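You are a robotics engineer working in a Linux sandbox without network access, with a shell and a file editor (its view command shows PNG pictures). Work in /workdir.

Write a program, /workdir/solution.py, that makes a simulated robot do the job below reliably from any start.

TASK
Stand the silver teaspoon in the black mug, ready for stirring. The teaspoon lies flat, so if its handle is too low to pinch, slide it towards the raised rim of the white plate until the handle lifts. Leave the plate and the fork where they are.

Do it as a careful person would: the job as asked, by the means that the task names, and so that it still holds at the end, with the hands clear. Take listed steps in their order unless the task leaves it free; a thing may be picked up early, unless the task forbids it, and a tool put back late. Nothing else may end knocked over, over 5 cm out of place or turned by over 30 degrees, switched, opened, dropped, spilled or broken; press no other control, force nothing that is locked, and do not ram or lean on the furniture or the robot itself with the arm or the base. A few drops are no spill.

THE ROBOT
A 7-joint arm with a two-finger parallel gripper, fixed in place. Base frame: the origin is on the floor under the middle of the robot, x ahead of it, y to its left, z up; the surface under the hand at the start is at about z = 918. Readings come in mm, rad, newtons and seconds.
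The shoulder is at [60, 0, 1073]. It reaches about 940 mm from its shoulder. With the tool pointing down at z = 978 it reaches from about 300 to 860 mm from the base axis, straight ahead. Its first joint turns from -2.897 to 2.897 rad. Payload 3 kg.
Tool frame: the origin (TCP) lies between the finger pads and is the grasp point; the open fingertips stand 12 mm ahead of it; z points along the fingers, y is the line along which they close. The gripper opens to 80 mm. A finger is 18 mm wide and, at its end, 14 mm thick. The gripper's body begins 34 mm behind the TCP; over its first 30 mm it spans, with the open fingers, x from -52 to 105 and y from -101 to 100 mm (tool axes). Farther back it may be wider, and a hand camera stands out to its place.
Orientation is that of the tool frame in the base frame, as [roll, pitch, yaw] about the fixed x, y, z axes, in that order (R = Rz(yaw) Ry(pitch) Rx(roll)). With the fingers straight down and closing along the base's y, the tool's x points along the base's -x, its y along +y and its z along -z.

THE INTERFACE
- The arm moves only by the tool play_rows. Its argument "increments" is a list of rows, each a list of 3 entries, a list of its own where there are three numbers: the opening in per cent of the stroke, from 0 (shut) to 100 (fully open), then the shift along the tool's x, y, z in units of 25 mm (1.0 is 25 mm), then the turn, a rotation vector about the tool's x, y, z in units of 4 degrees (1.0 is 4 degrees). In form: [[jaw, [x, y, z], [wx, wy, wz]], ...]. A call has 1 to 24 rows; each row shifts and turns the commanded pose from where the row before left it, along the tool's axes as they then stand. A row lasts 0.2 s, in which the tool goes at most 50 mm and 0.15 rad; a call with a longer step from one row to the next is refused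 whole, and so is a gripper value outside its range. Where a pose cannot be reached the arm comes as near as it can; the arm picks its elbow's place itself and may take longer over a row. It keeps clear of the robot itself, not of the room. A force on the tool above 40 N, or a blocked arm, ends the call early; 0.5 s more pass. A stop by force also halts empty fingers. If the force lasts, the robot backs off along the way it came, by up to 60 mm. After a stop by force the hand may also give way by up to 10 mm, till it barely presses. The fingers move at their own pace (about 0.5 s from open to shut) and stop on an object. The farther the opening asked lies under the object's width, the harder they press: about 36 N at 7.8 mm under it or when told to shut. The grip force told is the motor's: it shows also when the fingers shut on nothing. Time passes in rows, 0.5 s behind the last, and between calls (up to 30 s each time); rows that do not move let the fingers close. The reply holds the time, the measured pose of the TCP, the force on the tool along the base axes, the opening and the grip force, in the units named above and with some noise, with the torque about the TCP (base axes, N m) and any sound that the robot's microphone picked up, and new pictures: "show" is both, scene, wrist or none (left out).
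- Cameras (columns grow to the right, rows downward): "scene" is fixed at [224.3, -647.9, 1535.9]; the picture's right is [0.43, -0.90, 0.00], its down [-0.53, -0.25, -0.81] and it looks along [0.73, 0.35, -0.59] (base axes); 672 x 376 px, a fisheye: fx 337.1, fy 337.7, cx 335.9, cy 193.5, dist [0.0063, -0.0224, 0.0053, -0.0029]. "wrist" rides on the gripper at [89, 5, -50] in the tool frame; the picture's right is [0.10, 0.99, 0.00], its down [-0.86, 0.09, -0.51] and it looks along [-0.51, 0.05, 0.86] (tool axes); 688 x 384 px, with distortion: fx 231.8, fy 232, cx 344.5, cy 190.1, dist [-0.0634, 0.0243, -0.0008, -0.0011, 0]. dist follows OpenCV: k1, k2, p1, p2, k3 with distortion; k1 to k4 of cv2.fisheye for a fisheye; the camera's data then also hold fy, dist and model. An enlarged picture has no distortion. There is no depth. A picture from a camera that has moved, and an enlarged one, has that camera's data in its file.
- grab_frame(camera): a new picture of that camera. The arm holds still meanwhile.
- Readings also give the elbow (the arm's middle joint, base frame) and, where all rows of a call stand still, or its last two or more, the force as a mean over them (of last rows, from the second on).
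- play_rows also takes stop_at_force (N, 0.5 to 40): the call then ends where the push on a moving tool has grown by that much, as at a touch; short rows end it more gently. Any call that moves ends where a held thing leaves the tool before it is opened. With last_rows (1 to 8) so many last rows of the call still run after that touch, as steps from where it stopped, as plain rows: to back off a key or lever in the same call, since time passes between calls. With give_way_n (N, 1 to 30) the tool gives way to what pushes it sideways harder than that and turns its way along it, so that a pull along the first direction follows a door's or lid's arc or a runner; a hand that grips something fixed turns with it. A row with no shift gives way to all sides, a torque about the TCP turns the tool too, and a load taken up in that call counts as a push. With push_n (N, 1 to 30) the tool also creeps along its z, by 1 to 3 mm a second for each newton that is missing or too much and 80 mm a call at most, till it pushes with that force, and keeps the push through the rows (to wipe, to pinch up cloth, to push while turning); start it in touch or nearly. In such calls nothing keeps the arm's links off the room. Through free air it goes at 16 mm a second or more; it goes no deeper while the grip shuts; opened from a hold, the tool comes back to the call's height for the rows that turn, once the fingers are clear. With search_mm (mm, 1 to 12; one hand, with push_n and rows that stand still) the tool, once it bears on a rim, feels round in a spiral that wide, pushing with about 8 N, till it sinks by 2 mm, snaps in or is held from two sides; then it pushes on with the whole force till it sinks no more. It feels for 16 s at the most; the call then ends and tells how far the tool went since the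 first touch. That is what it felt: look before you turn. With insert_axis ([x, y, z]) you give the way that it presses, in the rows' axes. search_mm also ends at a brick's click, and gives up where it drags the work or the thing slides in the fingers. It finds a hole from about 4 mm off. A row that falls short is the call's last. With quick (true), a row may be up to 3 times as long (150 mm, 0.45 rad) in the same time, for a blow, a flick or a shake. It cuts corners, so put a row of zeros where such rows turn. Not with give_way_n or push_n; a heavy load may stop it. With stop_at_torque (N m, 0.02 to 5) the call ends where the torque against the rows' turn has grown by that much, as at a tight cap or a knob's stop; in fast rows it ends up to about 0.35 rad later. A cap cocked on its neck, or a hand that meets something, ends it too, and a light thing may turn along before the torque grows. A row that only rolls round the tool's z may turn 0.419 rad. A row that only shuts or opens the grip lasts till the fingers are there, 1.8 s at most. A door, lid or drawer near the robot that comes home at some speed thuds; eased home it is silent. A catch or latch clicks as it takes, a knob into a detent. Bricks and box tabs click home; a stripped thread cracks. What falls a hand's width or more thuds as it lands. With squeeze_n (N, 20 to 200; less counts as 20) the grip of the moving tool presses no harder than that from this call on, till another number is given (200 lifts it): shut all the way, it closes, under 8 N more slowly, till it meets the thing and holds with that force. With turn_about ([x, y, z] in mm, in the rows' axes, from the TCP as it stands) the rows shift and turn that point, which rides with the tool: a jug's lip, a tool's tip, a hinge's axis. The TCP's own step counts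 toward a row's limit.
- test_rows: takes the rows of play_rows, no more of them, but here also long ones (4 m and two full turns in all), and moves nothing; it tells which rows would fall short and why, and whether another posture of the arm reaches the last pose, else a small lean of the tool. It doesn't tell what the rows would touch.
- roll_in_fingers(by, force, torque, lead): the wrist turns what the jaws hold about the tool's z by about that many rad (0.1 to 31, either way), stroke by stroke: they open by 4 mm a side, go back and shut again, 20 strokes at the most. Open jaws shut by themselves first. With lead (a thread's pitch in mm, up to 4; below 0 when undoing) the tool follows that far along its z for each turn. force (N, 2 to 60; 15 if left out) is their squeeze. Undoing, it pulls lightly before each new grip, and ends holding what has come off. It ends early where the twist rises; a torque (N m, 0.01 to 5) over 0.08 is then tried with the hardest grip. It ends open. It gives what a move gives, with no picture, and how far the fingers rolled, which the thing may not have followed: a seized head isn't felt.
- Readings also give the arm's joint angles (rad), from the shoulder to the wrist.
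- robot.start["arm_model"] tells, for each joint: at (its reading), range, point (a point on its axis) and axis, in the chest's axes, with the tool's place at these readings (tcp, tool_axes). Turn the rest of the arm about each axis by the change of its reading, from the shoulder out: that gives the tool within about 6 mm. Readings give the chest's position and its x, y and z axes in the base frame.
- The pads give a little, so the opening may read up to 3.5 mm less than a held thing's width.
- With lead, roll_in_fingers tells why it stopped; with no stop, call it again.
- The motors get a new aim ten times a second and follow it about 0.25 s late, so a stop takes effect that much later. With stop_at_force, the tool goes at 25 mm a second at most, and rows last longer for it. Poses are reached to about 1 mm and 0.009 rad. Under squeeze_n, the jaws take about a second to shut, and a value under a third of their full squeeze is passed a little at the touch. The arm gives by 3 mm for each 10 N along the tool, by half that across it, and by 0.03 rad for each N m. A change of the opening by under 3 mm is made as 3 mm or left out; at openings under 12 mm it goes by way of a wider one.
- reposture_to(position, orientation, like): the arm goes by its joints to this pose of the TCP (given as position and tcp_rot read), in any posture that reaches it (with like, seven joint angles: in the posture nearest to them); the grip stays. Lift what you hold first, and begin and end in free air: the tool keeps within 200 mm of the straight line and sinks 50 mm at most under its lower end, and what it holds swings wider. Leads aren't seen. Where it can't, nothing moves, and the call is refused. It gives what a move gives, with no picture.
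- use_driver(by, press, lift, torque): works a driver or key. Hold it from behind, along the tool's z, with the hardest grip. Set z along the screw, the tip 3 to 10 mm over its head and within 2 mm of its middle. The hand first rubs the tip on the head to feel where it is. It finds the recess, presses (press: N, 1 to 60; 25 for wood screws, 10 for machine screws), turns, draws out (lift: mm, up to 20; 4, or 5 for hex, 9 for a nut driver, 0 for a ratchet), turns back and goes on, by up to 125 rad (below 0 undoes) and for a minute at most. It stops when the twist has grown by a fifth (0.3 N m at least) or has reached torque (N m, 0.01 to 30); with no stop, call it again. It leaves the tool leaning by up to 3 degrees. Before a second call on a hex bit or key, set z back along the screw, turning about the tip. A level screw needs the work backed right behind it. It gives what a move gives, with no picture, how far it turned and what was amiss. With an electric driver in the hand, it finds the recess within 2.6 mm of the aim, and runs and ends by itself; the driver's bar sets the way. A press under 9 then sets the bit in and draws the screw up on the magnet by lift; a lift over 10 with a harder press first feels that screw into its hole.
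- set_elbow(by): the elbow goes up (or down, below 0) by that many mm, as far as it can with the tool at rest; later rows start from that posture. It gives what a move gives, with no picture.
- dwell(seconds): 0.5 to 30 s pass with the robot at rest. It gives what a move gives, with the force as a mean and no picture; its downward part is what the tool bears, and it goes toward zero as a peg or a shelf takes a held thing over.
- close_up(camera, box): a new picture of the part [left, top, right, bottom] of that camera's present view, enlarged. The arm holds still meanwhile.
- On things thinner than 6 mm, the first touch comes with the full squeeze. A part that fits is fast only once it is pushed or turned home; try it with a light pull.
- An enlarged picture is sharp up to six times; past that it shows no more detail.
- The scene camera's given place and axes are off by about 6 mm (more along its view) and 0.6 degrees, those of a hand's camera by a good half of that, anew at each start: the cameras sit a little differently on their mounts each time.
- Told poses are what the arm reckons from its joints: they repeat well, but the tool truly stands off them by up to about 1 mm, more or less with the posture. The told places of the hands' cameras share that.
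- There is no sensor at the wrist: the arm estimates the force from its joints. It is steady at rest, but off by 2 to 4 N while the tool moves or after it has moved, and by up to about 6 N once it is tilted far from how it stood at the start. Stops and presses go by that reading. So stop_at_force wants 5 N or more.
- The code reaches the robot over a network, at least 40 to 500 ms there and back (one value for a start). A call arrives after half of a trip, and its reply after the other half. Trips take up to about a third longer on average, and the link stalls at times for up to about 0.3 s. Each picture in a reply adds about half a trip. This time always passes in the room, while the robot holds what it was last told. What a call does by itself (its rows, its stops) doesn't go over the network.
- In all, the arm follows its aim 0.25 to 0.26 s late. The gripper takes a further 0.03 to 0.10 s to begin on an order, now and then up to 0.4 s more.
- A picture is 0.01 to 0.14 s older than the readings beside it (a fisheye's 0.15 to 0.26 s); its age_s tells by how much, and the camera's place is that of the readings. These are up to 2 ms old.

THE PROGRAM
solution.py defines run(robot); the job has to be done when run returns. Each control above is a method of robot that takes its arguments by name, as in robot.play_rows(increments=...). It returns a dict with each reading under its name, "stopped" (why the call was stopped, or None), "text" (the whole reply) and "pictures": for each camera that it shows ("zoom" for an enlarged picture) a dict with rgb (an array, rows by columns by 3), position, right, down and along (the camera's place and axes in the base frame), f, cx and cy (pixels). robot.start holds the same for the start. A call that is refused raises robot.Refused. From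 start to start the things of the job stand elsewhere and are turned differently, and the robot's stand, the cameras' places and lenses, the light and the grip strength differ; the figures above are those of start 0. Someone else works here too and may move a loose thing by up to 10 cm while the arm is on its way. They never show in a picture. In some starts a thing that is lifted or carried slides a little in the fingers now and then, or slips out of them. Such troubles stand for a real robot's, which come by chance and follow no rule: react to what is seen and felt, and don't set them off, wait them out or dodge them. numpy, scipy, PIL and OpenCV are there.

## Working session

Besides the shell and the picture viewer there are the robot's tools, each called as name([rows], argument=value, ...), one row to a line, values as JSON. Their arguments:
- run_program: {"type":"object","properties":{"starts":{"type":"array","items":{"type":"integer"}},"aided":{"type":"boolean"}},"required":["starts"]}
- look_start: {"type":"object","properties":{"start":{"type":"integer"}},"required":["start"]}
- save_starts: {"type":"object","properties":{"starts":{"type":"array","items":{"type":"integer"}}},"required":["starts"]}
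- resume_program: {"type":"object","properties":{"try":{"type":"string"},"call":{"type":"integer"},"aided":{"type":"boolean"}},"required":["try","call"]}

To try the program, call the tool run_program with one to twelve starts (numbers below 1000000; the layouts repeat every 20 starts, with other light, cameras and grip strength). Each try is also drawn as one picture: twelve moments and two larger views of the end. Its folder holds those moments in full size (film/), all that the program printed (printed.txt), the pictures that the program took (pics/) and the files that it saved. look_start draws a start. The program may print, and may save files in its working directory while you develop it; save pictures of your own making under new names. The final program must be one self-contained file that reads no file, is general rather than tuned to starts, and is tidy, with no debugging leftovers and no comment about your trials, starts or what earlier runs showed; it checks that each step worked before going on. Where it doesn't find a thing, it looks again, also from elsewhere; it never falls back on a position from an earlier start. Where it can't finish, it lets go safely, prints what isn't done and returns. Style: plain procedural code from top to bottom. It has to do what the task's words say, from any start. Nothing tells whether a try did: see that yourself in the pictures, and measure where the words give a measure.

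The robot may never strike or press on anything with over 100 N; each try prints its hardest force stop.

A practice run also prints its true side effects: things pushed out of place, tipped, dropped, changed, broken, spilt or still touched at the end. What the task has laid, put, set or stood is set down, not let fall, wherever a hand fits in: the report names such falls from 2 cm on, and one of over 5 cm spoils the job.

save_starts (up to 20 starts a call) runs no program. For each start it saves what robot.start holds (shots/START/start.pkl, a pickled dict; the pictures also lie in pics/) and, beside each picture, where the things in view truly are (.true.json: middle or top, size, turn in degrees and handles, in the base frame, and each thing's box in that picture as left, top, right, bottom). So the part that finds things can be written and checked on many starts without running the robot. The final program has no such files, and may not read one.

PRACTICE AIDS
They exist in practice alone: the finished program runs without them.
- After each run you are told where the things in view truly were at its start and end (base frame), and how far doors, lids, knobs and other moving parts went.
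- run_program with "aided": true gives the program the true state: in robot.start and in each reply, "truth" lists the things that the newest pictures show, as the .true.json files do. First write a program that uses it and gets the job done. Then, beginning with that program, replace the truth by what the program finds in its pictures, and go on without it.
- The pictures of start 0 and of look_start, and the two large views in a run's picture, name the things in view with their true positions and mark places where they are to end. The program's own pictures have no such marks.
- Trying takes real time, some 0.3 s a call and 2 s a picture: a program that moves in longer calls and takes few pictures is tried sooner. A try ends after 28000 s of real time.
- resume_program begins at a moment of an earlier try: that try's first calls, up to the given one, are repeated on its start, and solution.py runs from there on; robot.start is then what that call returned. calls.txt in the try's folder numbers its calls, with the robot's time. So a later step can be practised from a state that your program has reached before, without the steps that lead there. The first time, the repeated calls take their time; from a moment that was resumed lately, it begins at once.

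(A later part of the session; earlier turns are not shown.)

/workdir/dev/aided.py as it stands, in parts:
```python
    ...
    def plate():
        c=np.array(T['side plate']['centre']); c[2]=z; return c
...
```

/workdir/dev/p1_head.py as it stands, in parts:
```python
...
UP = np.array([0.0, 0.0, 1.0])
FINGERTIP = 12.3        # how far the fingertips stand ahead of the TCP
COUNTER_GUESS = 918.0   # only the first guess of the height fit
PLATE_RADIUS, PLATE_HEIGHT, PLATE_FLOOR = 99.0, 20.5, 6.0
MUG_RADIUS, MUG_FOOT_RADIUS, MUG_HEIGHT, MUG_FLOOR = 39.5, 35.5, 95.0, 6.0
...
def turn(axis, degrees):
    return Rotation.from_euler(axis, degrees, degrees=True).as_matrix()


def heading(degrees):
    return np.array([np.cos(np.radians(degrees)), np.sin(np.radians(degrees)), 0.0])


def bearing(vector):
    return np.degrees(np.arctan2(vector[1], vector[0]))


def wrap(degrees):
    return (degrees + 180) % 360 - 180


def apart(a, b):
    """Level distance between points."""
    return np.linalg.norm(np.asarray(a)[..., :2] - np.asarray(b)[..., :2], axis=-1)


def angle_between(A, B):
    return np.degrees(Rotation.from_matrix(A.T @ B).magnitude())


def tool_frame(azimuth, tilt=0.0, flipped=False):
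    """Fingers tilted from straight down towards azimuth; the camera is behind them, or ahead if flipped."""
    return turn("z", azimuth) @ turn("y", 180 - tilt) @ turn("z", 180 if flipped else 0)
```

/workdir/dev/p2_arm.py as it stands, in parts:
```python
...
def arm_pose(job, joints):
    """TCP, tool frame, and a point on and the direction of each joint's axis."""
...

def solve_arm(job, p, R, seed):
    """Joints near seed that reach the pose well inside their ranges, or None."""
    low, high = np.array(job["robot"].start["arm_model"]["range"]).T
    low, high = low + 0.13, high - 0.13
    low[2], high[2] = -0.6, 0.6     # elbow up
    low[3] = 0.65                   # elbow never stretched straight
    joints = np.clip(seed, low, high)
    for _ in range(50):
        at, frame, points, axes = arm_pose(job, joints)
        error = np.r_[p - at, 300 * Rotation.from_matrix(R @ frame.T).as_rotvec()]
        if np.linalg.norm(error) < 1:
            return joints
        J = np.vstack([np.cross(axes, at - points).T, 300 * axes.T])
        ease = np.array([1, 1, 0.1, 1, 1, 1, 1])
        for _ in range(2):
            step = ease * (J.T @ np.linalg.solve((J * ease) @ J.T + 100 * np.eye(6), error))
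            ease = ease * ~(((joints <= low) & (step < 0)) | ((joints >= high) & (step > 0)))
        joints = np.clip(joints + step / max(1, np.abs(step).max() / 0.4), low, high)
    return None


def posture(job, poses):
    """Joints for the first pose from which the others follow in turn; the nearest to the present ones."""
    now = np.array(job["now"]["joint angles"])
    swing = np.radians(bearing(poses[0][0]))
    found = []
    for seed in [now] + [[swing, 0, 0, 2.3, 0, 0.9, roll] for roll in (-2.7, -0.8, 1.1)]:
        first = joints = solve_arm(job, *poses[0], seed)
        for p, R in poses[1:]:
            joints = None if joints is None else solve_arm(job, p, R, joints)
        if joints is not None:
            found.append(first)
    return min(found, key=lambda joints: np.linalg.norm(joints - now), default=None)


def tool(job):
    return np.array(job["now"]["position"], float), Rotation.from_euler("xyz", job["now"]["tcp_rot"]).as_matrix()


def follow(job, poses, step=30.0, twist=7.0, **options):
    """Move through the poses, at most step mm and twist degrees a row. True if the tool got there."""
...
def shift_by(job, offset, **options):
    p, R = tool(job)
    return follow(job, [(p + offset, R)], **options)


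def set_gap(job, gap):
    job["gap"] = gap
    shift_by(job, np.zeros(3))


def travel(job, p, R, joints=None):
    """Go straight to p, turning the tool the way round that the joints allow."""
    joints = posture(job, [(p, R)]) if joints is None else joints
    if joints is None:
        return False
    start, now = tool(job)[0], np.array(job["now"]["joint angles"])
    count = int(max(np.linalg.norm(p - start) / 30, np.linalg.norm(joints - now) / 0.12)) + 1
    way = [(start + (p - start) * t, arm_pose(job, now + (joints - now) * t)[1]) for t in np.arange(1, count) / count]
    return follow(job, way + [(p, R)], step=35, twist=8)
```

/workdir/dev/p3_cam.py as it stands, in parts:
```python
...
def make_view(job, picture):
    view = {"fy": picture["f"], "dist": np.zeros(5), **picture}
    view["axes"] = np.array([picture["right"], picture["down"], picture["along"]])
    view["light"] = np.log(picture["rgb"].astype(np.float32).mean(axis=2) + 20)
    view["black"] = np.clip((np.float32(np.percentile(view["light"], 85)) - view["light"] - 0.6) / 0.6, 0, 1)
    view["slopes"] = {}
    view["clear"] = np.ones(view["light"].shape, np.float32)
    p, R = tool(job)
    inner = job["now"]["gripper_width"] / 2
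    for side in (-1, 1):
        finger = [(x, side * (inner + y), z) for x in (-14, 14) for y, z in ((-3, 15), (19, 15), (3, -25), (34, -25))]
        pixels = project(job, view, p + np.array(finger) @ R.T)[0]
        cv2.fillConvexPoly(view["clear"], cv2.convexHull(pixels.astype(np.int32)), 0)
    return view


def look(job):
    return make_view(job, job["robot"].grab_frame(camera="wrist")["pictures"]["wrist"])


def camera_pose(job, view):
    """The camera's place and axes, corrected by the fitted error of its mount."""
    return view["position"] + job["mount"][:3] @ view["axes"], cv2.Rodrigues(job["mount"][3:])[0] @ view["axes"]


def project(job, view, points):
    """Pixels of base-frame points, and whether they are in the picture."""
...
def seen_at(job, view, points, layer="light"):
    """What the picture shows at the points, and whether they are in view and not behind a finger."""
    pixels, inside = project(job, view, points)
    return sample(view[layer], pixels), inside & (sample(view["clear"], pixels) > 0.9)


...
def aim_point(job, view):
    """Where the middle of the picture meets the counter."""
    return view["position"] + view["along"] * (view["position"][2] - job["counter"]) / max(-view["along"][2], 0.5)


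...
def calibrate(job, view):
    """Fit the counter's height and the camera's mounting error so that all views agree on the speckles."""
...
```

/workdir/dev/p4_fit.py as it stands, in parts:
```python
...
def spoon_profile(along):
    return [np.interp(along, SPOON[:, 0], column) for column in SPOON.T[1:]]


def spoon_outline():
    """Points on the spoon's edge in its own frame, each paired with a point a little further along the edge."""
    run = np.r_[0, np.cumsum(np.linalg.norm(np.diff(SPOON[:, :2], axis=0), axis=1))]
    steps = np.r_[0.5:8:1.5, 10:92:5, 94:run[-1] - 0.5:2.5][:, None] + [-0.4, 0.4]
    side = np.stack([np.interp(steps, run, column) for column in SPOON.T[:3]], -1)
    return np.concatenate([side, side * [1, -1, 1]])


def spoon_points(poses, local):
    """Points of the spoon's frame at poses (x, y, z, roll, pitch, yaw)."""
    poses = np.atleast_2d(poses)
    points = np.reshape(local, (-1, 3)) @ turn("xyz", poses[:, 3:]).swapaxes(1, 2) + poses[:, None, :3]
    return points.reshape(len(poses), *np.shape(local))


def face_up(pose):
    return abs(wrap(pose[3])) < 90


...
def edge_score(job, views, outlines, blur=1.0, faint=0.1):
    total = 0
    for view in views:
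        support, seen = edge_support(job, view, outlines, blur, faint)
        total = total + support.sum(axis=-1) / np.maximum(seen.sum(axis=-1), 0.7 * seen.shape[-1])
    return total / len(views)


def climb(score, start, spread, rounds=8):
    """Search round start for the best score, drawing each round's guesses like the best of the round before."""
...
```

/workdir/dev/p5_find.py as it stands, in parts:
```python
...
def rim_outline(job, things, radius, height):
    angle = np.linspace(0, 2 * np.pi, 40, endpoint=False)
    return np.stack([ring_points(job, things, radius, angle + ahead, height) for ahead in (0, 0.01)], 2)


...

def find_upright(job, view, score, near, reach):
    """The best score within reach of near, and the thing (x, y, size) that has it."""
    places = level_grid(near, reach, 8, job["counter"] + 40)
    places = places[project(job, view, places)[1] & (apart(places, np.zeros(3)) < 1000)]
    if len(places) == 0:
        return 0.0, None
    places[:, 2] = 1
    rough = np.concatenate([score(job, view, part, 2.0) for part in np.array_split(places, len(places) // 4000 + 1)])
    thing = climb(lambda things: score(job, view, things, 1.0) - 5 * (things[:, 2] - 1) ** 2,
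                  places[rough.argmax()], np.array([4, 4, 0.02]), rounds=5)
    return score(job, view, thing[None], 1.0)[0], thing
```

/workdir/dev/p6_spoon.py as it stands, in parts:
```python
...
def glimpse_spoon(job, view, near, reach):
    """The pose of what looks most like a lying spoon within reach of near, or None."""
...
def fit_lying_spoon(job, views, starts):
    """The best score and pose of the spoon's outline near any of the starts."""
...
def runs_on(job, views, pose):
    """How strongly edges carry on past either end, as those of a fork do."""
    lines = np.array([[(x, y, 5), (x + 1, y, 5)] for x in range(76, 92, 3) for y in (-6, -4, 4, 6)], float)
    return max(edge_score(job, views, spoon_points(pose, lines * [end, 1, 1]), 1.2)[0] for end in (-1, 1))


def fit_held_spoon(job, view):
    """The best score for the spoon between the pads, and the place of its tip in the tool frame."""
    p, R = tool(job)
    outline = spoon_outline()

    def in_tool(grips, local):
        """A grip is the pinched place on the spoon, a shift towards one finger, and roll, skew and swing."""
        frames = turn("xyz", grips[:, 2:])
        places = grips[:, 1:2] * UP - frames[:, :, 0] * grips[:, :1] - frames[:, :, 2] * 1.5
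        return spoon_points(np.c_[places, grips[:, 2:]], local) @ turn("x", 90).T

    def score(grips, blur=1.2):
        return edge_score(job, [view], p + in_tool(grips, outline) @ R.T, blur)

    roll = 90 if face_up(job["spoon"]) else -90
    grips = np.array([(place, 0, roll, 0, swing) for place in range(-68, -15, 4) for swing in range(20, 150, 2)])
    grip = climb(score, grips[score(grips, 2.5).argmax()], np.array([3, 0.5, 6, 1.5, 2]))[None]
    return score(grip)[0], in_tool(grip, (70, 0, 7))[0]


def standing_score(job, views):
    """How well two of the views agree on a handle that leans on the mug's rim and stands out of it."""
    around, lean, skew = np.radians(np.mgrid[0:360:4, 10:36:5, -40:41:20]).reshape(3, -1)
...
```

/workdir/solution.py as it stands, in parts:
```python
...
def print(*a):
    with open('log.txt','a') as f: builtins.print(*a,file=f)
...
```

View /workdir/pics/w.png

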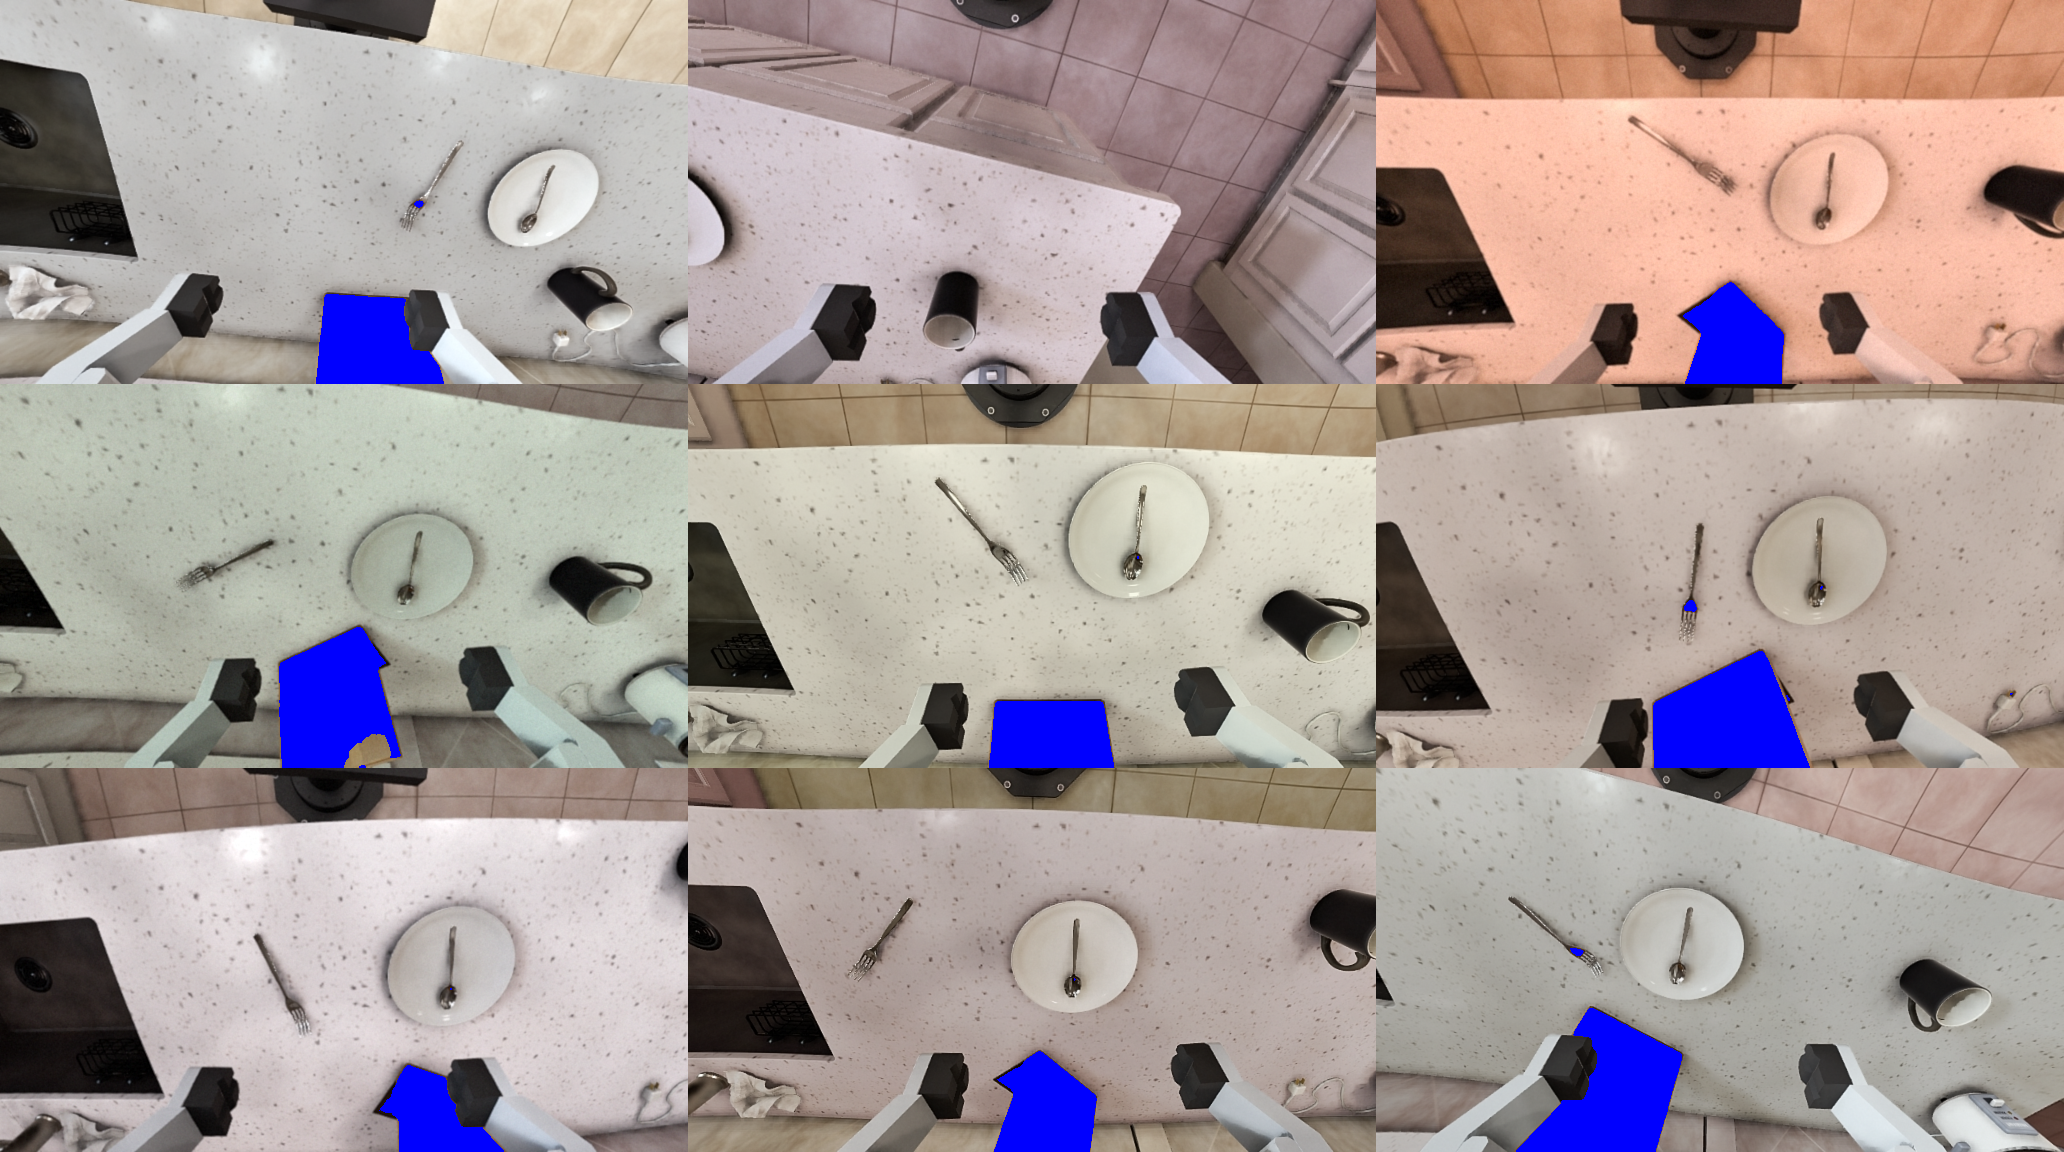

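```bash
cd /workdir; python - <<'E'
def sub(f,a,b):
    s=open(f).read(); assert a in s,(f,a); open(f,'w').write(s.replace(a,b))
f='dev/p2_arm.py'
sub(f,'def solve_arm(job, p, R, seed):','def solve_arm(job, p, R, seed, least_bend):')
sub(f,'    low[3] = 0.65                   # elbow never stretched straight\n','    low[3] = 0.65                   # elbow never stretched straight\n    low[5] = least_bend\n')
sub(f,'def posture(job, poses):','def posture(job, poses, least_bend=-0.4):')
sub(f,'solve_arm(job, *poses[0], seed)','solve_arm(job, *poses[0], seed, least_bend)')
sub(f,'solve_arm(job, p, R, joints)','solve_arm(job, p, R, joints, least_bend)')
sub(f,'''def travel(job, p, R, joints=None):
    """Go straight to p, turning the tool the way round that the joints allow."""
    joints = posture(job, [(p, R)]) if joints is None else joints
    if joints is None:
''','''def holding(job):
    return job["gap"] == 0 and job["now"]["gripper_width"] > 0.9


def travel(job, p, R, then=()):
    """Go straight to p, turning the tool the way round that lets the arm go on to the poses in then."""
    joints = posture(job, [(p, R), *then], least_bend=0.3)
    if joints is None:
        joints = posture(job, [(p, R), *then])
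    if joints is None:
''')
f='dev/p3_cam.py'
sub(f,'''    view["slopes"] = {}
''','''    colour = np.log(cv2.blur(picture["rgb"].astype(np.float32), (5, 5)) + 20)
    warmth = colour[..., 0] - colour[..., 2]
    view["wood"] = np.float32(warmth - np.median(warmth[view["light"] >= np.median(view["light"])]) > 0.45)
    view["slopes"] = {}
''')
sub(f,'''def camera_pose(''','''def look_closely(job, view, point):
    """An enlarged picture of the part of the present view round the point."""
    half = np.array([180, 100])
    middle = np.clip(project(job, view, point)[0], half, view["light"].shape[::-1] - half).astype(int)
    box = np.r_[middle - half, middle + half].tolist()
    return make_view(job, job["robot"].close_up(camera="wrist", box=box)["pictures"]["zoom"])


def camera_pose(''')
f='dev/p6_spoon.py'
sub(f,'''    def score(grips, blur=1.2):
        return edge_score(job, [view], p + in_tool(grips, outline) @ R.T, blur)

    roll = 90 if face_up(job["spoon"]) else -90
    grips = np.array([(place, 0, roll, 0, swing) for place in range(-68, -15, 4) for swing in range(20, 150, 2)])
    grip = climb(score, grips[score(grips, 2.5).argmax()], np.array([3, 0.5, 6, 1.5, 2]))[None]
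    return score(grip)[0], in_tool(grip, (70, 0, 7))[0]
''','''    def score(grips, blur=1.2):
        return edge_score(job, [view], p + in_tool(grips, outline) @ R.T, blur) * (grips[:, 0] > -70)

    grips = np.array([(place, 0, job["grip"][2], skew, swing)
                      for place in range(-68, -15, 4) for skew in (-1.5, 0, 1.5) for swing in range(30, 150, 2)])
    starts = [job["grip"], grips[score(grips, 2.5).argmax()]]
    grips = np.array([climb(score, start, np.array([2, 0.5, 4, 1, 1.5])) for start in starts])
    job["grip"] = grips[np.argmax(score(grips) + [0.03, 0])]
    job["tip"] = in_tool(job["grip"][None], (70, 0, 7))[0]
    return score(job["grip"][None])[0] > 0.3
''')
sub(f,'''"""The best score for the spoon between the pads, and the place of its tip in the tool frame."""''','''"""Measure how the spoon sits between the pads, and where its tip is in the tool frame. True if it is seen."""''')
sub('dev/p1_head.py','PLATE_RADIUS,','''END_GRIP = -53.0        # where the handle is pinched, from the spoon's middle
GRIP_TILT = 38.0        # the hand's tilt for that pinch; tilted the other way, it holds the spoon upright
PLATE_RADIUS,''')
f='dev/p5_find.py'
s=open(f).read()
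s=s.replace('def find_upright(job, view, score, near, reach):\n    """The best score within reach of near, and the thing (x, y, size) that has it."""\n','def find_upright(job, view, name, near, reach):\n    """The best score of the plate or the mug within reach of near, and the (x, y, size) that has it."""\n    score = plate_score if name == "plate" else mug_score\n')
s+='''

def track(job, view, name, least=0.45):
    """Take the thing's place from this view if it shows it near where it was last seen."""
    score, thing = find_upright(job, view, name, job[name], 140)
    if score > least:
        job[name] = thing
    return score > least
'''
open(f,'w').write(s)
E
cat > dev/p7_look.py <<'E'


# ---------------------------------------------------------------- looking round

def above(job, thing, height):
    return np.array([thing[0], thing[1], job["counter"] + height])


def look_from(job, p, azimuth, tilt):
    """A view from p, or from nearer to the robot if the arm doesn't get there."""
    for short in (0, 50, 100):
        if travel(job, p - short * heading(bearing(p)), tool_frame(azimuth, tilt)):
            break
    view = look(job)
    if len(job["views"]) < 14:
        calibrate(job, view)
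    return view


def look_across(job, thing, side=0):
    """A slanting view of a thing from the front, or from side degrees round it."""
    azimuth = bearing(thing) / 2 + side
    return look_from(job, above(job, thing, 240) - 170 * heading(azimuth), azimuth, 20)


def look_down(job, place, side):
    """A steep, near view of a place; the hand stays in front of the plate or the mug, clear of the wall cupboard."""
    azimuth = bearing(place) / 3 + side
    p = above(job, place, 160) - 50 * heading(azimuth)
    p[0] = min(p[0], max(job["plate"][0] - 20, job["mug"][0] - 70))
    return look_from(job, p, azimuth, 8)


def locate_plate_and_mug(job):
    """Look over the counter for both and make sure of each from near by. Returns the names of those not found."""
    missing = ["mug", "plate"]
    for radius, tilt, bearings in ((390, 2, (55, 10, -35)), (430, -10, (70, 30, -10, -50)), (350, 12, (65, 20, -25))):
        here = bearing(tool(job)[0])
        views = [look_from(job, above(job, radius * heading(towards), 330), 0.7 * towards, tilt)
                 for towards in (bearings if here > 10 else bearings[::-1])]
        for name in list(missing):
            finds = [find_upright(job, view, name, aim_point(job, view), 600) for view in views]
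            score, job[name] = max(finds, key=lambda find: find[0])
            if score > 0.47 and any(track(job, look_across(job, job[name], side), name) for side in (0, -25)):
                missing.remove(name)
        if not missing:
            break
    return missing


def inspect_spoon(job, place, side):
    """Measure the pose of a spoon that lies near the place, from two sides. True if it is there."""
    view = look_down(job, place, side)
    guess = glimpse_spoon(job, view, place, 190)
    if guess is None:
        return False
    if apart(guess, place) > 50:
        view = look_down(job, guess, side)
    close_ups = [look_closely(job, view, guess[:3])]
    other = look_down(job, guess, -side)
    close_ups.append(look_closely(job, other, guess[:3]))
    ways_to_lie = [(0, 0, 0), (6, 0, 8), (6, 0, -10), (6, 180, -5), (19, 180, 5)]
    starts = [guess + [0, 0, rise, roll, pitch, 0] for rise, roll, pitch in ways_to_lie]
    score, pose = fit_lying_spoon(job, close_ups, starts)
    if runs_on(job, close_ups, pose) > 0.25:
        job["not spoons"].append(guess)
        return False
    if score < 0.35:
        return False
    job["spoon"] = pose
    for wide in (view, other):
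        track(job, wide, "plate")
        track(job, wide, "mug", least=0.55)
    return True


def locate_spoon(job, place):
    """Look for the lying spoon at the place, then on the plate and all along the way to the mug."""
    way = [job["plate"] + (job["mug"] - job["plate"]) * share for share in (0, 0.5, 1)]
    tries = [(place, 32), (place, -25)] + [(spot, side) for side in (32, -32) for spot in way]
    return any(inspect_spoon(job, spot, side) for spot, side in tries)


def spoon_stands_in_mug(job):
    views = []
    for side in (20, -30, -5):
        views.append(look_across(job, job["mug"], side))
        if track(job, views[-1], "mug") and len(views) > 1 and standing_score(job, views) > 0.6:
            return True
    return False
E
cat > dev/p8_act.py <<'E'


# ---------------------------------------------------------------- room for the hand

HAND = np.array([(x, y, z) for x in (-35, 35) for y in (-115, -60, 0, 60, 115) for z in (-34, -100)]
                + [(x, y, z) for x, z in ((-65, -47), (75, -45), (122, -52)) for y in (-35, 35)], float)


def hand_is_clear(job, p, R, margin=0.0):
    """Whether the hand's body keeps off the mug with its handle, and off wherever the views show only wood."""
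    points = p + HAND @ R.T
    low = points[:, 2] < job["counter"] + MUG_HEIGHT + 10
    wood, seen = np.array([seen_at(job, view, points, "wood") for view in job["views"]]).swapaxes(0, 1)
    in_wood = (wood * seen).sum(axis=0) > np.maximum(0.75 * seen.sum(axis=0), 1.5)
    return not np.any(in_wood | low & (apart(points, job["mug"]) < 2 * MUG_RADIUS + margin))


def surface_height(job, points):
    """Height of the plate or the counter under the points."""
    share = apart(points, job["plate"]) / (PLATE_RADIUS * job["plate"][2])
    return job["counter"] + np.interp(share, [0.71, 0.74, 0.99, 1.02, 1.03], [PLATE_FLOOR, 10, 20, 20, 0])


def resting(job, pose, extra=()):
    """The spoon's pose at the height where it, or one of the extra points of its frame, just touches the surface."""
    along = np.arange(-70.0, 71.0, 2.0)
    _, edge, underside = spoon_profile(along)
    points = spoon_points(pose, [*np.c_[along, 0 * along, underside if face_up(pose) else edge], *extra])[0]
    return pose + [0, 0, np.max(surface_height(job, points) - points[:, 2]), 0, 0, 0]


def pinch_point(job, pose, place):
    """The spoon's middle line at that place along it, and its height over what the fingertips would meet."""
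    middle = spoon_points(pose, (place, 0, spoon_profile(place)[1] - 0.7))[0]
    fingertips = np.array([(x, y, 0) for x in (-9, 3, 15) for y in (-26, 0, 26)]) @ turn("z", pose[5]).T
    return middle, middle[2] - surface_height(job, middle + fingertips).max()


def plan_end_grip(job, pose, margin=0.0):
    """The tool's pose for a pinch near the handle's end, or None if the handle is too low or has no room round it."""
    p, height = pinch_point(job, pose, END_GRIP)
    R = tool_frame(pose[5], GRIP_TILT, flipped=True)
    shoulder = arm_pose(job, np.zeros(7))[2][0]
    if height < 10 or apart(p - 206 * R[:, 2], shoulder) < 275 + margin or abs(wrap(pose[5])) > 85 - margin:
        return None
    if not hand_is_clear(job, p, R, margin) or posture(job, [(p + 110 * UP, R), (p, R)], 0.015 * margin) is None:
        return None
    return p, R


def slide_path(job, goal, p, R):
    """Tool poses, from p and R on, that take the spoon to the goal with its bowl skimming the surface."""
    start = job["spoon"]
    frame = turn("xyz", start[3:])
    fingertips = p + np.array([(x, y, FINGERTIP) for x in (-9, 9) for y in (-17, 17)]) @ R.T
    change = np.r_[goal[:3] - start[:3], 0, 0, wrap(goal[5] - start[5])]
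    length = apart(goal, start)
    raised = np.r_[start[:4], goal[4] + 2, start[5]]
    way = []
    for share in np.linspace(0, 1, int(length / 8 + abs(change[5]) / 5) + 2):
        turned = np.clip(1 - (1 - share) * max(length / 90, 1), 0, 1)      # it turns only over the plate
        way.append(resting(job, raised + change * [share, share, 0, 0, 0, turned], (fingertips - start[:3]) @ frame))
    way = np.array(way)
    way[:, 2] = ndimage.maximum_filter(way[:, 2], 5)
    slack = start[2] - resting(job, start)[2] + 0.5
    poses = []
    for pose in (resting(job, (start + raised) / 2), *way, goal):
        spin = turn("xyz", pose[3:]) @ frame.T
        poses.append((pose[:3] + slack * UP + spin @ (p - start[:3]), spin @ R))
    return poses


def plan_slide(job):
    """Where to take hold of the spoon, and the goal with its handle over the rim that turns it least; or None."""
    spoon = job["spoon"]
    pinches = [(place, *pinch_point(job, resting(job, spoon), place)) for place in range(-48, 7, 6)]
    _, middle, height = max(pinches, key=lambda pinch: min(pinch[2], 10) + pinch[0] / 50)
    p = middle + (FINGERTIP - min(height - 0.5, 8.5)) * UP
    for change in sorted(range(-180, 180, 5), key=abs):
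        yaw = wrap(spoon[5] + change)
        centre = above(job, job["plate"], 0) - (PLATE_RADIUS * job["plate"][2] - 28) * heading(yaw)
        goal = min((resting(job, np.r_[centre, spoon[3], pitch, yaw]) for pitch in np.arange(2, 12, 0.5)),
                   key=lambda pose: pose[2])
        if plan_end_grip(job, goal, margin=20) is None:
            continue
        for flipped in (False, True):
            R = tool_frame(spoon[5], 0, flipped)
            way = [(p + 110 * UP, R), (p, R)] + slide_path(job, goal, p, R)[::-3][::-1]
            if all(hand_is_clear(job, *pose) for pose in way) and posture(job, way, least_bend=0.3) is not None:
                return p, R, goal
    return None


# ---------------------------------------------------------------- steps

def hover(job, p, R, gap, then=()):
    """Stop just over the pinch and look once more. Returns p as that look corrects it, or None if the spoon moved."""
    if not travel(job, p + 110 * UP, R, [(p, R), *then]):
        return None
    job["gap"] = gap
    if not follow(job, [(p + 40 * UP, R)], step=15):
        return None
    view, spoon = look(job), job["spoon"]

    def score(poses):
        return edge_score(job, [view], spoon_points(poses, spoon_outline()), 1.5)

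    seen = climb(score, spoon, np.array([1.5, 1.5, 0, 0, 0, 1]), rounds=5)
    if score(seen)[0] < 0.3 or apart(seen, spoon) > 7 or abs(seen[5] - spoon[5]) > 5:
        return None
    moved = seen[:3] + turn("z", seen[5] - spoon[5]) @ (p - spoon[:3]) - p
    return p + R[:, 1] * (R[:, 1] @ moved)


def withdraw(job):
    """Open the fingers and rise clear of everything that stands near the plate."""
    if job["gap"] == 0:
        set_gap(job, 24)
    p, R = tool(job)
    if p[2] < job["counter"] + 130:
        follow(job, [(above(job, p, 130), R)], step=15)
    job["gap"] = 80


def slide_to_rim(job, p, R, goal):
    """Guide the spoon by its neck towards the rim until its handle lies on the rim and stands out over it."""
    p = hover(job, p, R, 24, slide_path(job, goal, p, R)[-1:])
    if p is None or not follow(job, [(p + 8 * UP, R)], step=4, stop_at_force=6):
        return
    if not follow(job, [(p, R)], step=0.8, stop_at_force=5):
        shift_by(job, UP)
    set_gap(job, 0)
    if holding(job):
        follow(job, slide_path(job, goal, *tool(job)), step=8, twist=5, stop_at_force=12)


def pick_up(job, p, R):
    """Pinch the raised handle and lift the spoon over the plate. True if it is felt and seen in the fingers."""
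    p = hover(job, p, R, 32)
    if p is None or not follow(job, [(p, R)], step=4, stop_at_force=6):
        return False
    set_gap(job, 0)
    if not 6 < job["now"]["gripper_width"] < 12:
        set_gap(job, 32)
        return False
    spoon = job["spoon"]
    job["grip"] = np.array([END_GRIP, 0, 90 if face_up(spoon) else -90, 0, GRIP_TILT + spoon[4]])
    job["tip"] = (spoon_points(spoon, (70, 0, 7))[0] - p) @ R
    lifted = above(job, job["plate"], 150) - 50 * heading(spoon[5])
    follow(job, [(p + 20 * UP, R), (lifted, tool_frame(spoon[5], 0, flipped=True))], step=15, twist=5)
    return holding(job) and apart(tool(job)[0], lifted) < 20 and fit_held_spoon(job, look(job))


def dip(job, R, height):
    """The TCP that has the spoon's tip at that height on its straight way through the middle of the mug."""
    down = R @ job["tip"]
    return above(job, job["mug"], MUG_HEIGHT / 2) + down * ((height - MUG_HEIGHT / 2) / down[2] - 1)


def plan_upright(job):
    """A tool frame that holds the spoon bowl down with the hand leaning in from the front, or None."""
    swing = np.degrees(np.arctan2(job["tip"][0], job["tip"][2]))
    tilt = np.clip(GRIP_TILT, abs(swing) - 8, abs(swing) + 20)
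    course = bearing(job["mug"] - job["plate"])
    best = np.clip(bearing(job["mug"]) / 2, course - 45, course + 45)
    for azimuth in np.linspace(best, bearing(job["mug"]), 3):
        R = tool_frame(azimuth, tilt, flipped=swing < 0)
        top, bottom = dip(job, R, MUG_HEIGHT + 20), dip(job, R, MUG_FLOOR)
        if bottom[2] > job["counter"] + MUG_HEIGHT + 3 and posture(job, [(top, R), (bottom, R)]) is not None:
            return R
    return None


def carry_to_mug(job):
    """Turn the spoon bowl down over the plate and bring it near the mug, until both are seen to stay put."""
    short = 130
    for _ in range(5):
        R, tip, mug = plan_upright(job), job["tip"], job["mug"]
        if R is None:
            return False
        if angle_between(R, tool(job)[1]) > 45 and not travel(job, above(job, job["plate"], 185), R):
            return False
        near = above(job, mug, MUG_HEIGHT + 20) - short * heading(bearing(mug - job["plate"])) - R @ tip
        if not (holding(job) and follow(job, [(near, R)], step=25) and holding(job)):
            return False
        view = look(job)
        mug_seen, spoon_seen = track(job, view, "mug"), fit_held_spoon(job, view)
        if mug_seen and spoon_seen and apart(mug, job["mug"]) < 25 and np.linalg.norm(tip - job["tip"]) < 10:
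            return True
        short = 130 if mug_seen and spoon_seen else 220
    return False


def lower_into_mug(job):
    """Lower the spoon until it bears on the mug's bottom. If anything is amiss, lift it out again and say so."""
    R, mug = tool(job)[1], job["mug"]
    top = dip(job, R, MUG_HEIGHT + 20)
    if follow(job, [(top, R)], step=20) and follow(job, [(dip(job, R, MUG_HEIGHT - 20), R)], step=5, stop_at_force=7):
        view = look(job)

        def rim_score(mugs):
            return edge_score(job, [view], rim_outline(job, mugs, MUG_RADIUS - 1, MUG_HEIGHT - 0.5), 1.5, 0.2)

        rim = climb(rim_score, mug, np.array([3, 3, 0.01]), rounds=4)
        fit_held_spoon(job, view)
        inside = rim_score(rim[None])[0] > 0.3 and apart(rim, mug) < 12 and apart(tool(job)[0] + R @ job["tip"], rim) < 30
        if inside and follow(job, [(dip(job, R, MUG_FLOOR + 15), R)], step=5, stop_at_force=7):
            follow(job, [(dip(job, R, MUG_FLOOR - 8), R)], step=1, stop_at_force=5)
        if inside and (tool(job)[0] + R @ job["tip"])[2] < job["counter"] + MUG_FLOOR + 25:
            return True
    follow(job, [(top + 10 * UP, R)], step=10)
    return False


def release(job):
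    set_gap(job, 32)
    shift_by(job, -50 * tool(job)[1][:, 2], step=10)
    job["gap"] = 80


def lay_back(job):
    """Bring the bowl down on the middle of the plate and let go."""
    R = tool_frame(job["spoon"][5], GRIP_TILT, flipped=True)
    p = above(job, job["plate"], PLATE_FLOOR) - R @ job["tip"]
    follow(job, [(above(job, job["plate"], tool(job)[0][2] - job["counter"]), tool(job)[1])], step=25)
    if travel(job, above(job, p, 165), R, [(p, R)]) and follow(job, [(p + 15 * UP, R)], step=5, stop_at_force=7):
        follow(job, [(p, R)], step=1, stop_at_force=5)
    release(job)


def stand_spoon(job):
    """Do the job. Returns None when it is done, else what is not done."""
    missing = locate_plate_and_mug(job)
    if missing:
        return "can't find the " + " or the ".join(missing)
    place = job["plate"]
    for _ in range(14):
        if not locate_spoon(job, place):
            return None if spoon_stands_in_mug(job) else "can't find the teaspoon"
        grip = plan_end_grip(job, job["spoon"])
        if grip is None:
            slide = plan_slide(job)
            if slide is None:
                return "the hand has no room to get at the teaspoon"
            slide_to_rim(job, *slide)
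        elif pick_up(job, *grip):
            for _ in range(3):
                if holding(job) and carry_to_mug(job) and lower_into_mug(job):
                    release(job)
        if grip is not None and holding(job):
            lay_back(job)
        place = tool(job)[0]
        withdraw(job)
        if apart(place, job["mug"]) < 120 and spoon_stands_in_mug(job):
            return None
    return "the teaspoon didn't stay in the fingers"


def run(robot):
    job = {"robot": robot, "now": robot.start, "gap": 80, "mount": np.zeros(6), "counter": COUNTER_GUESS,
           "views": [], "matches": [], "not spoons": []}
    job["views"].append(make_view(job, robot.start["pictures"]["wrist"]))
    try:
        trouble = stand_spoon(job)
    except robot.Refused as refusal:
        trouble = f"a move was refused ({refusal})"
        withdraw(job)
    print("The teaspoon stands in the mug." if trouble is None else f"The teaspoon is not in the mug: {trouble}.")
E
cat > dev/trace.py <<'E'


import pickle, time, traceback
np.set_printoptions(precision=2, suppress=True, linewidth=200)
_L=[]; _S={'depth':0,'T':{}}
def _log(*a):
    with open('log.txt','a') as f: print('  '*_S['depth'],*a,file=f)
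def _fmt(x):
    if isinstance(x,dict): return '.'
    if isinstance(x,(list,tuple)): return '('+','.join(map(_fmt,x[:4]))+')'
    if isinstance(x,np.ndarray): return 'R' if x.ndim>1 else str(x.round(2 if len(x)==3 and abs(x[2])<2 else 1))
    if isinstance(x,(float,np.floating)): return f'{x:.2f}'
    return str(x)
def _wrap(name,pre=False,only_false=False):
    f=globals()[name]
    def g(job,*a,**k):
        _S['job']=job
        if pre: _log('>',name,f"t={job['now']['time_s']}"); _S['depth']+=1
        t0=time.process_time()
        try: r=f(job,*a,**k)
        finally:
            if pre: _S['depth']-=1
        extra=''
        if name=='fit_held_spoon': extra=f"{job['grip'].round(1)} {job['tip'].round()} w={job['now']['gripper_width']}"
        if name=='calibrate': extra=f"{job['counter']:.1f}"
        if name in('travel','follow'): extra=f"{job['now']['position']} q={np.round(job['now']['joint angles'],1)}"
        if pre:
            s=_S['T'].get('teaspoon'); extra=f"w={job['now']['gripper_width']} h={job['now']['position'][2]-job['counter']:.1f} q={np.round(job['now']['joint angles'],1)}"+(f" true {s['centre']} {s['yaw']} {s['tilt']}" if s else '')
        if not(only_false and r): _log('<' if pre else '-',name,*[x for x in a if isinstance(x,str)],_fmt(r),extra,f'[{time.process_time()-t0:.1f}s]' if time.process_time()-t0>.8 else '')
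        return r
    globals()[name]=g
for _n in 'locate_plate_and_mug inspect_spoon spoon_stands_in_mug hover slide_to_rim pick_up carry_to_mug lower_into_mug lay_back drag_clear'.split():
    if _n in globals(): _wrap(_n,True)
for _n in 'find_upright glimpse_spoon fit_lying_spoon runs_on fit_held_spoon standing_score plan_slide plan_upright calibrate'.split(): _wrap(_n)
for _n in 'travel follow'.split(): _wrap(_n,only_false=True)
class _Proxy:
    def __init__(s,r): s.r=r; s.start=r.start; s.Refused=r.Refused; s.now=r.start; s.n=0
    def play_rows(s,**k):
        s.n+=1
        if '_meddle' in globals(): _meddle(s,k)
        r=s.now=s.r.play_rows(**k)
        if r['stopped']: _log('STOP',s.n,r['stopped'][:70],r['contact_force'],r['position'],r['gripper_width'])
        if 'sound' in r['text'] or 'thud' in r['text']: _log('SOUND',s.n,[l for l in r['text'].split('\n') if 'sound' in l or 'thud' in l])
        if len(k['increments'])==1 and k['increments'][0][0]==0: _log('shut',s.n,r['gripper_width'],r['position'])
        return r
    def _pic(s,g,tag):
        s.n+=1; _L.append((tag,s.now,g)); _S['T'].update({t['name']:t for t in g.get('truth',[])}); return g
    def grab_frame(s,**k): return s._pic(s.r.grab_frame(**k),[f.name for f in traceback.extract_stack() if f.name not in('g','look','look_from','grab_frame','<listcomp>')][-1])
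    def close_up(s,**k): return s._pic(s.r.close_up(**k),'zoom')
_run=run
def run(robot):
    _L.append(('start',robot.start,robot.start))
    try: _run(_Proxy(robot))
    finally:
        pickle.dump(_L,open('log.pkl','wb')); j=_S['job']; pickle.dump({k:v for k,v in j.items() if k not in('robot','views','matches')},open('job.pkl','wb'))
E
cat > dev/mk.sh <<'E'
#!/bin/bash
cd /workdir/dev; cat p[0-9]_*.py "$@" > ../solution.py; python -m py_compile ../solution.py; wc -l ../solution.py
E
chmod +x dev/mk.sh; dev/mk.sh trace.py; df -h /workdir | tail -1
```

```text
925 ../solution.py
/dev/vda        252G  2.3G   79G   3% /
```

run_program(starts=[24,36,22], aided=true)

```text
start 24: the program ran to its end; ended at 110 s after 53 calls; force stops 0; side effects: none; picture: runs/013_start24/film.png
truly, at the start (base frame, mm): teaspoon middle [441.0, 211.0, 937.0], turned 4.0 degrees; mug middle [366.0, 686.0, 971.0], turned -17.0 degrees; side plate middle [441.0, 211.0, 934.0], turned 4.0 degrees; bamboo stand middle [717.0, 75.0, 1044.0], turned 30.0 degrees; fork middle [473.0, 24.0, 935.0], turned -9.0 degrees
truly, at the end (base frame, mm): teaspoon middle [360.0, 709.0, 994.0], turned -121.0 degrees; mug middle [366.0, 686.0, 971.0], turned -17.0 degrees; side plate middle [441.0, 211.0, 934.0], turned 4.0 degrees
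truly, parts that move: second corner drawer slides from 0 (shut) to 380 (open) mm: 0 at the start, 0 to 0 on the way, 0 at the end; rice cooker lever turns from 0 (shut) to 12 (open) degrees: 0 at the start, 0 to 0 on the way, 0 at the end
The teaspoon stands in the mug.

start 36: the program ran to its end; ended at 108 s after 60 calls; force stops 0; side effects: none; picture: runs/013_start36/film.png
truly, at the start (base frame, mm): teaspoon middle [495.0, 42.0, 922.0], turned -6.0 degrees; mug middle [518.0, 482.0, 956.0], turned -3.0 degrees; side plate middle [495.0, 42.0, 919.0], turned -6.0 degrees
truly, at the end (base frame, mm): teaspoon middle [576.0, 336.0, 916.0], turned -141.0 degrees; mug middle [518.0, 482.0, 956.0], turned -3.0 degrees; side plate middle [495.0, 42.0, 919.0], turned -7.0 degrees
The teaspoon is not in the mug: the hand has no room to get at the teaspoon.

start 22: the program ran to its end; ended at 108 s after 55 calls; force stops 0; side effects: none; picture: runs/013_start22/film.png
truly, at the start (base frame, mm): teaspoon middle [421.0, 202.0, 924.0], turned -1.0 degrees; mug middle [543.0, 504.0, 958.0], turned 120.0 degrees; side plate middle [421.0, 202.0, 921.0], turned -1.0 degrees; fork middle [419.0, -21.0, 923.0], turned 38.0 degrees
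truly, at the end (base frame, mm): teaspoon middle [573.0, 498.0, 983.0], turned -160.0 degrees; mug middle [543.0, 504.0, 958.0], turned 120.0 degrees; side plate middle [421.0, 202.0, 921.0], turned -1.0 degrees; second corner drawer middle [518.0, 381.0, 764.0], slid to 0.0 (shut 0.0, open 380.0)
truly, parts that move: second corner drawer slides from 0 (shut) to 380 (open) mm: 0 at the start, 0 to 0 on the way, 0 at the end; first corner drawer slides from 0 (shut) to 380 (open) mm: 0 at the start, 0 to 0 on the way, 0 at the end; rice cooker lever turns from 0 (shut) to 12 (open) degrees: 0 at the start, 0 to 0 on the way, 0 at the end
The teaspoon stands in the mug.
```

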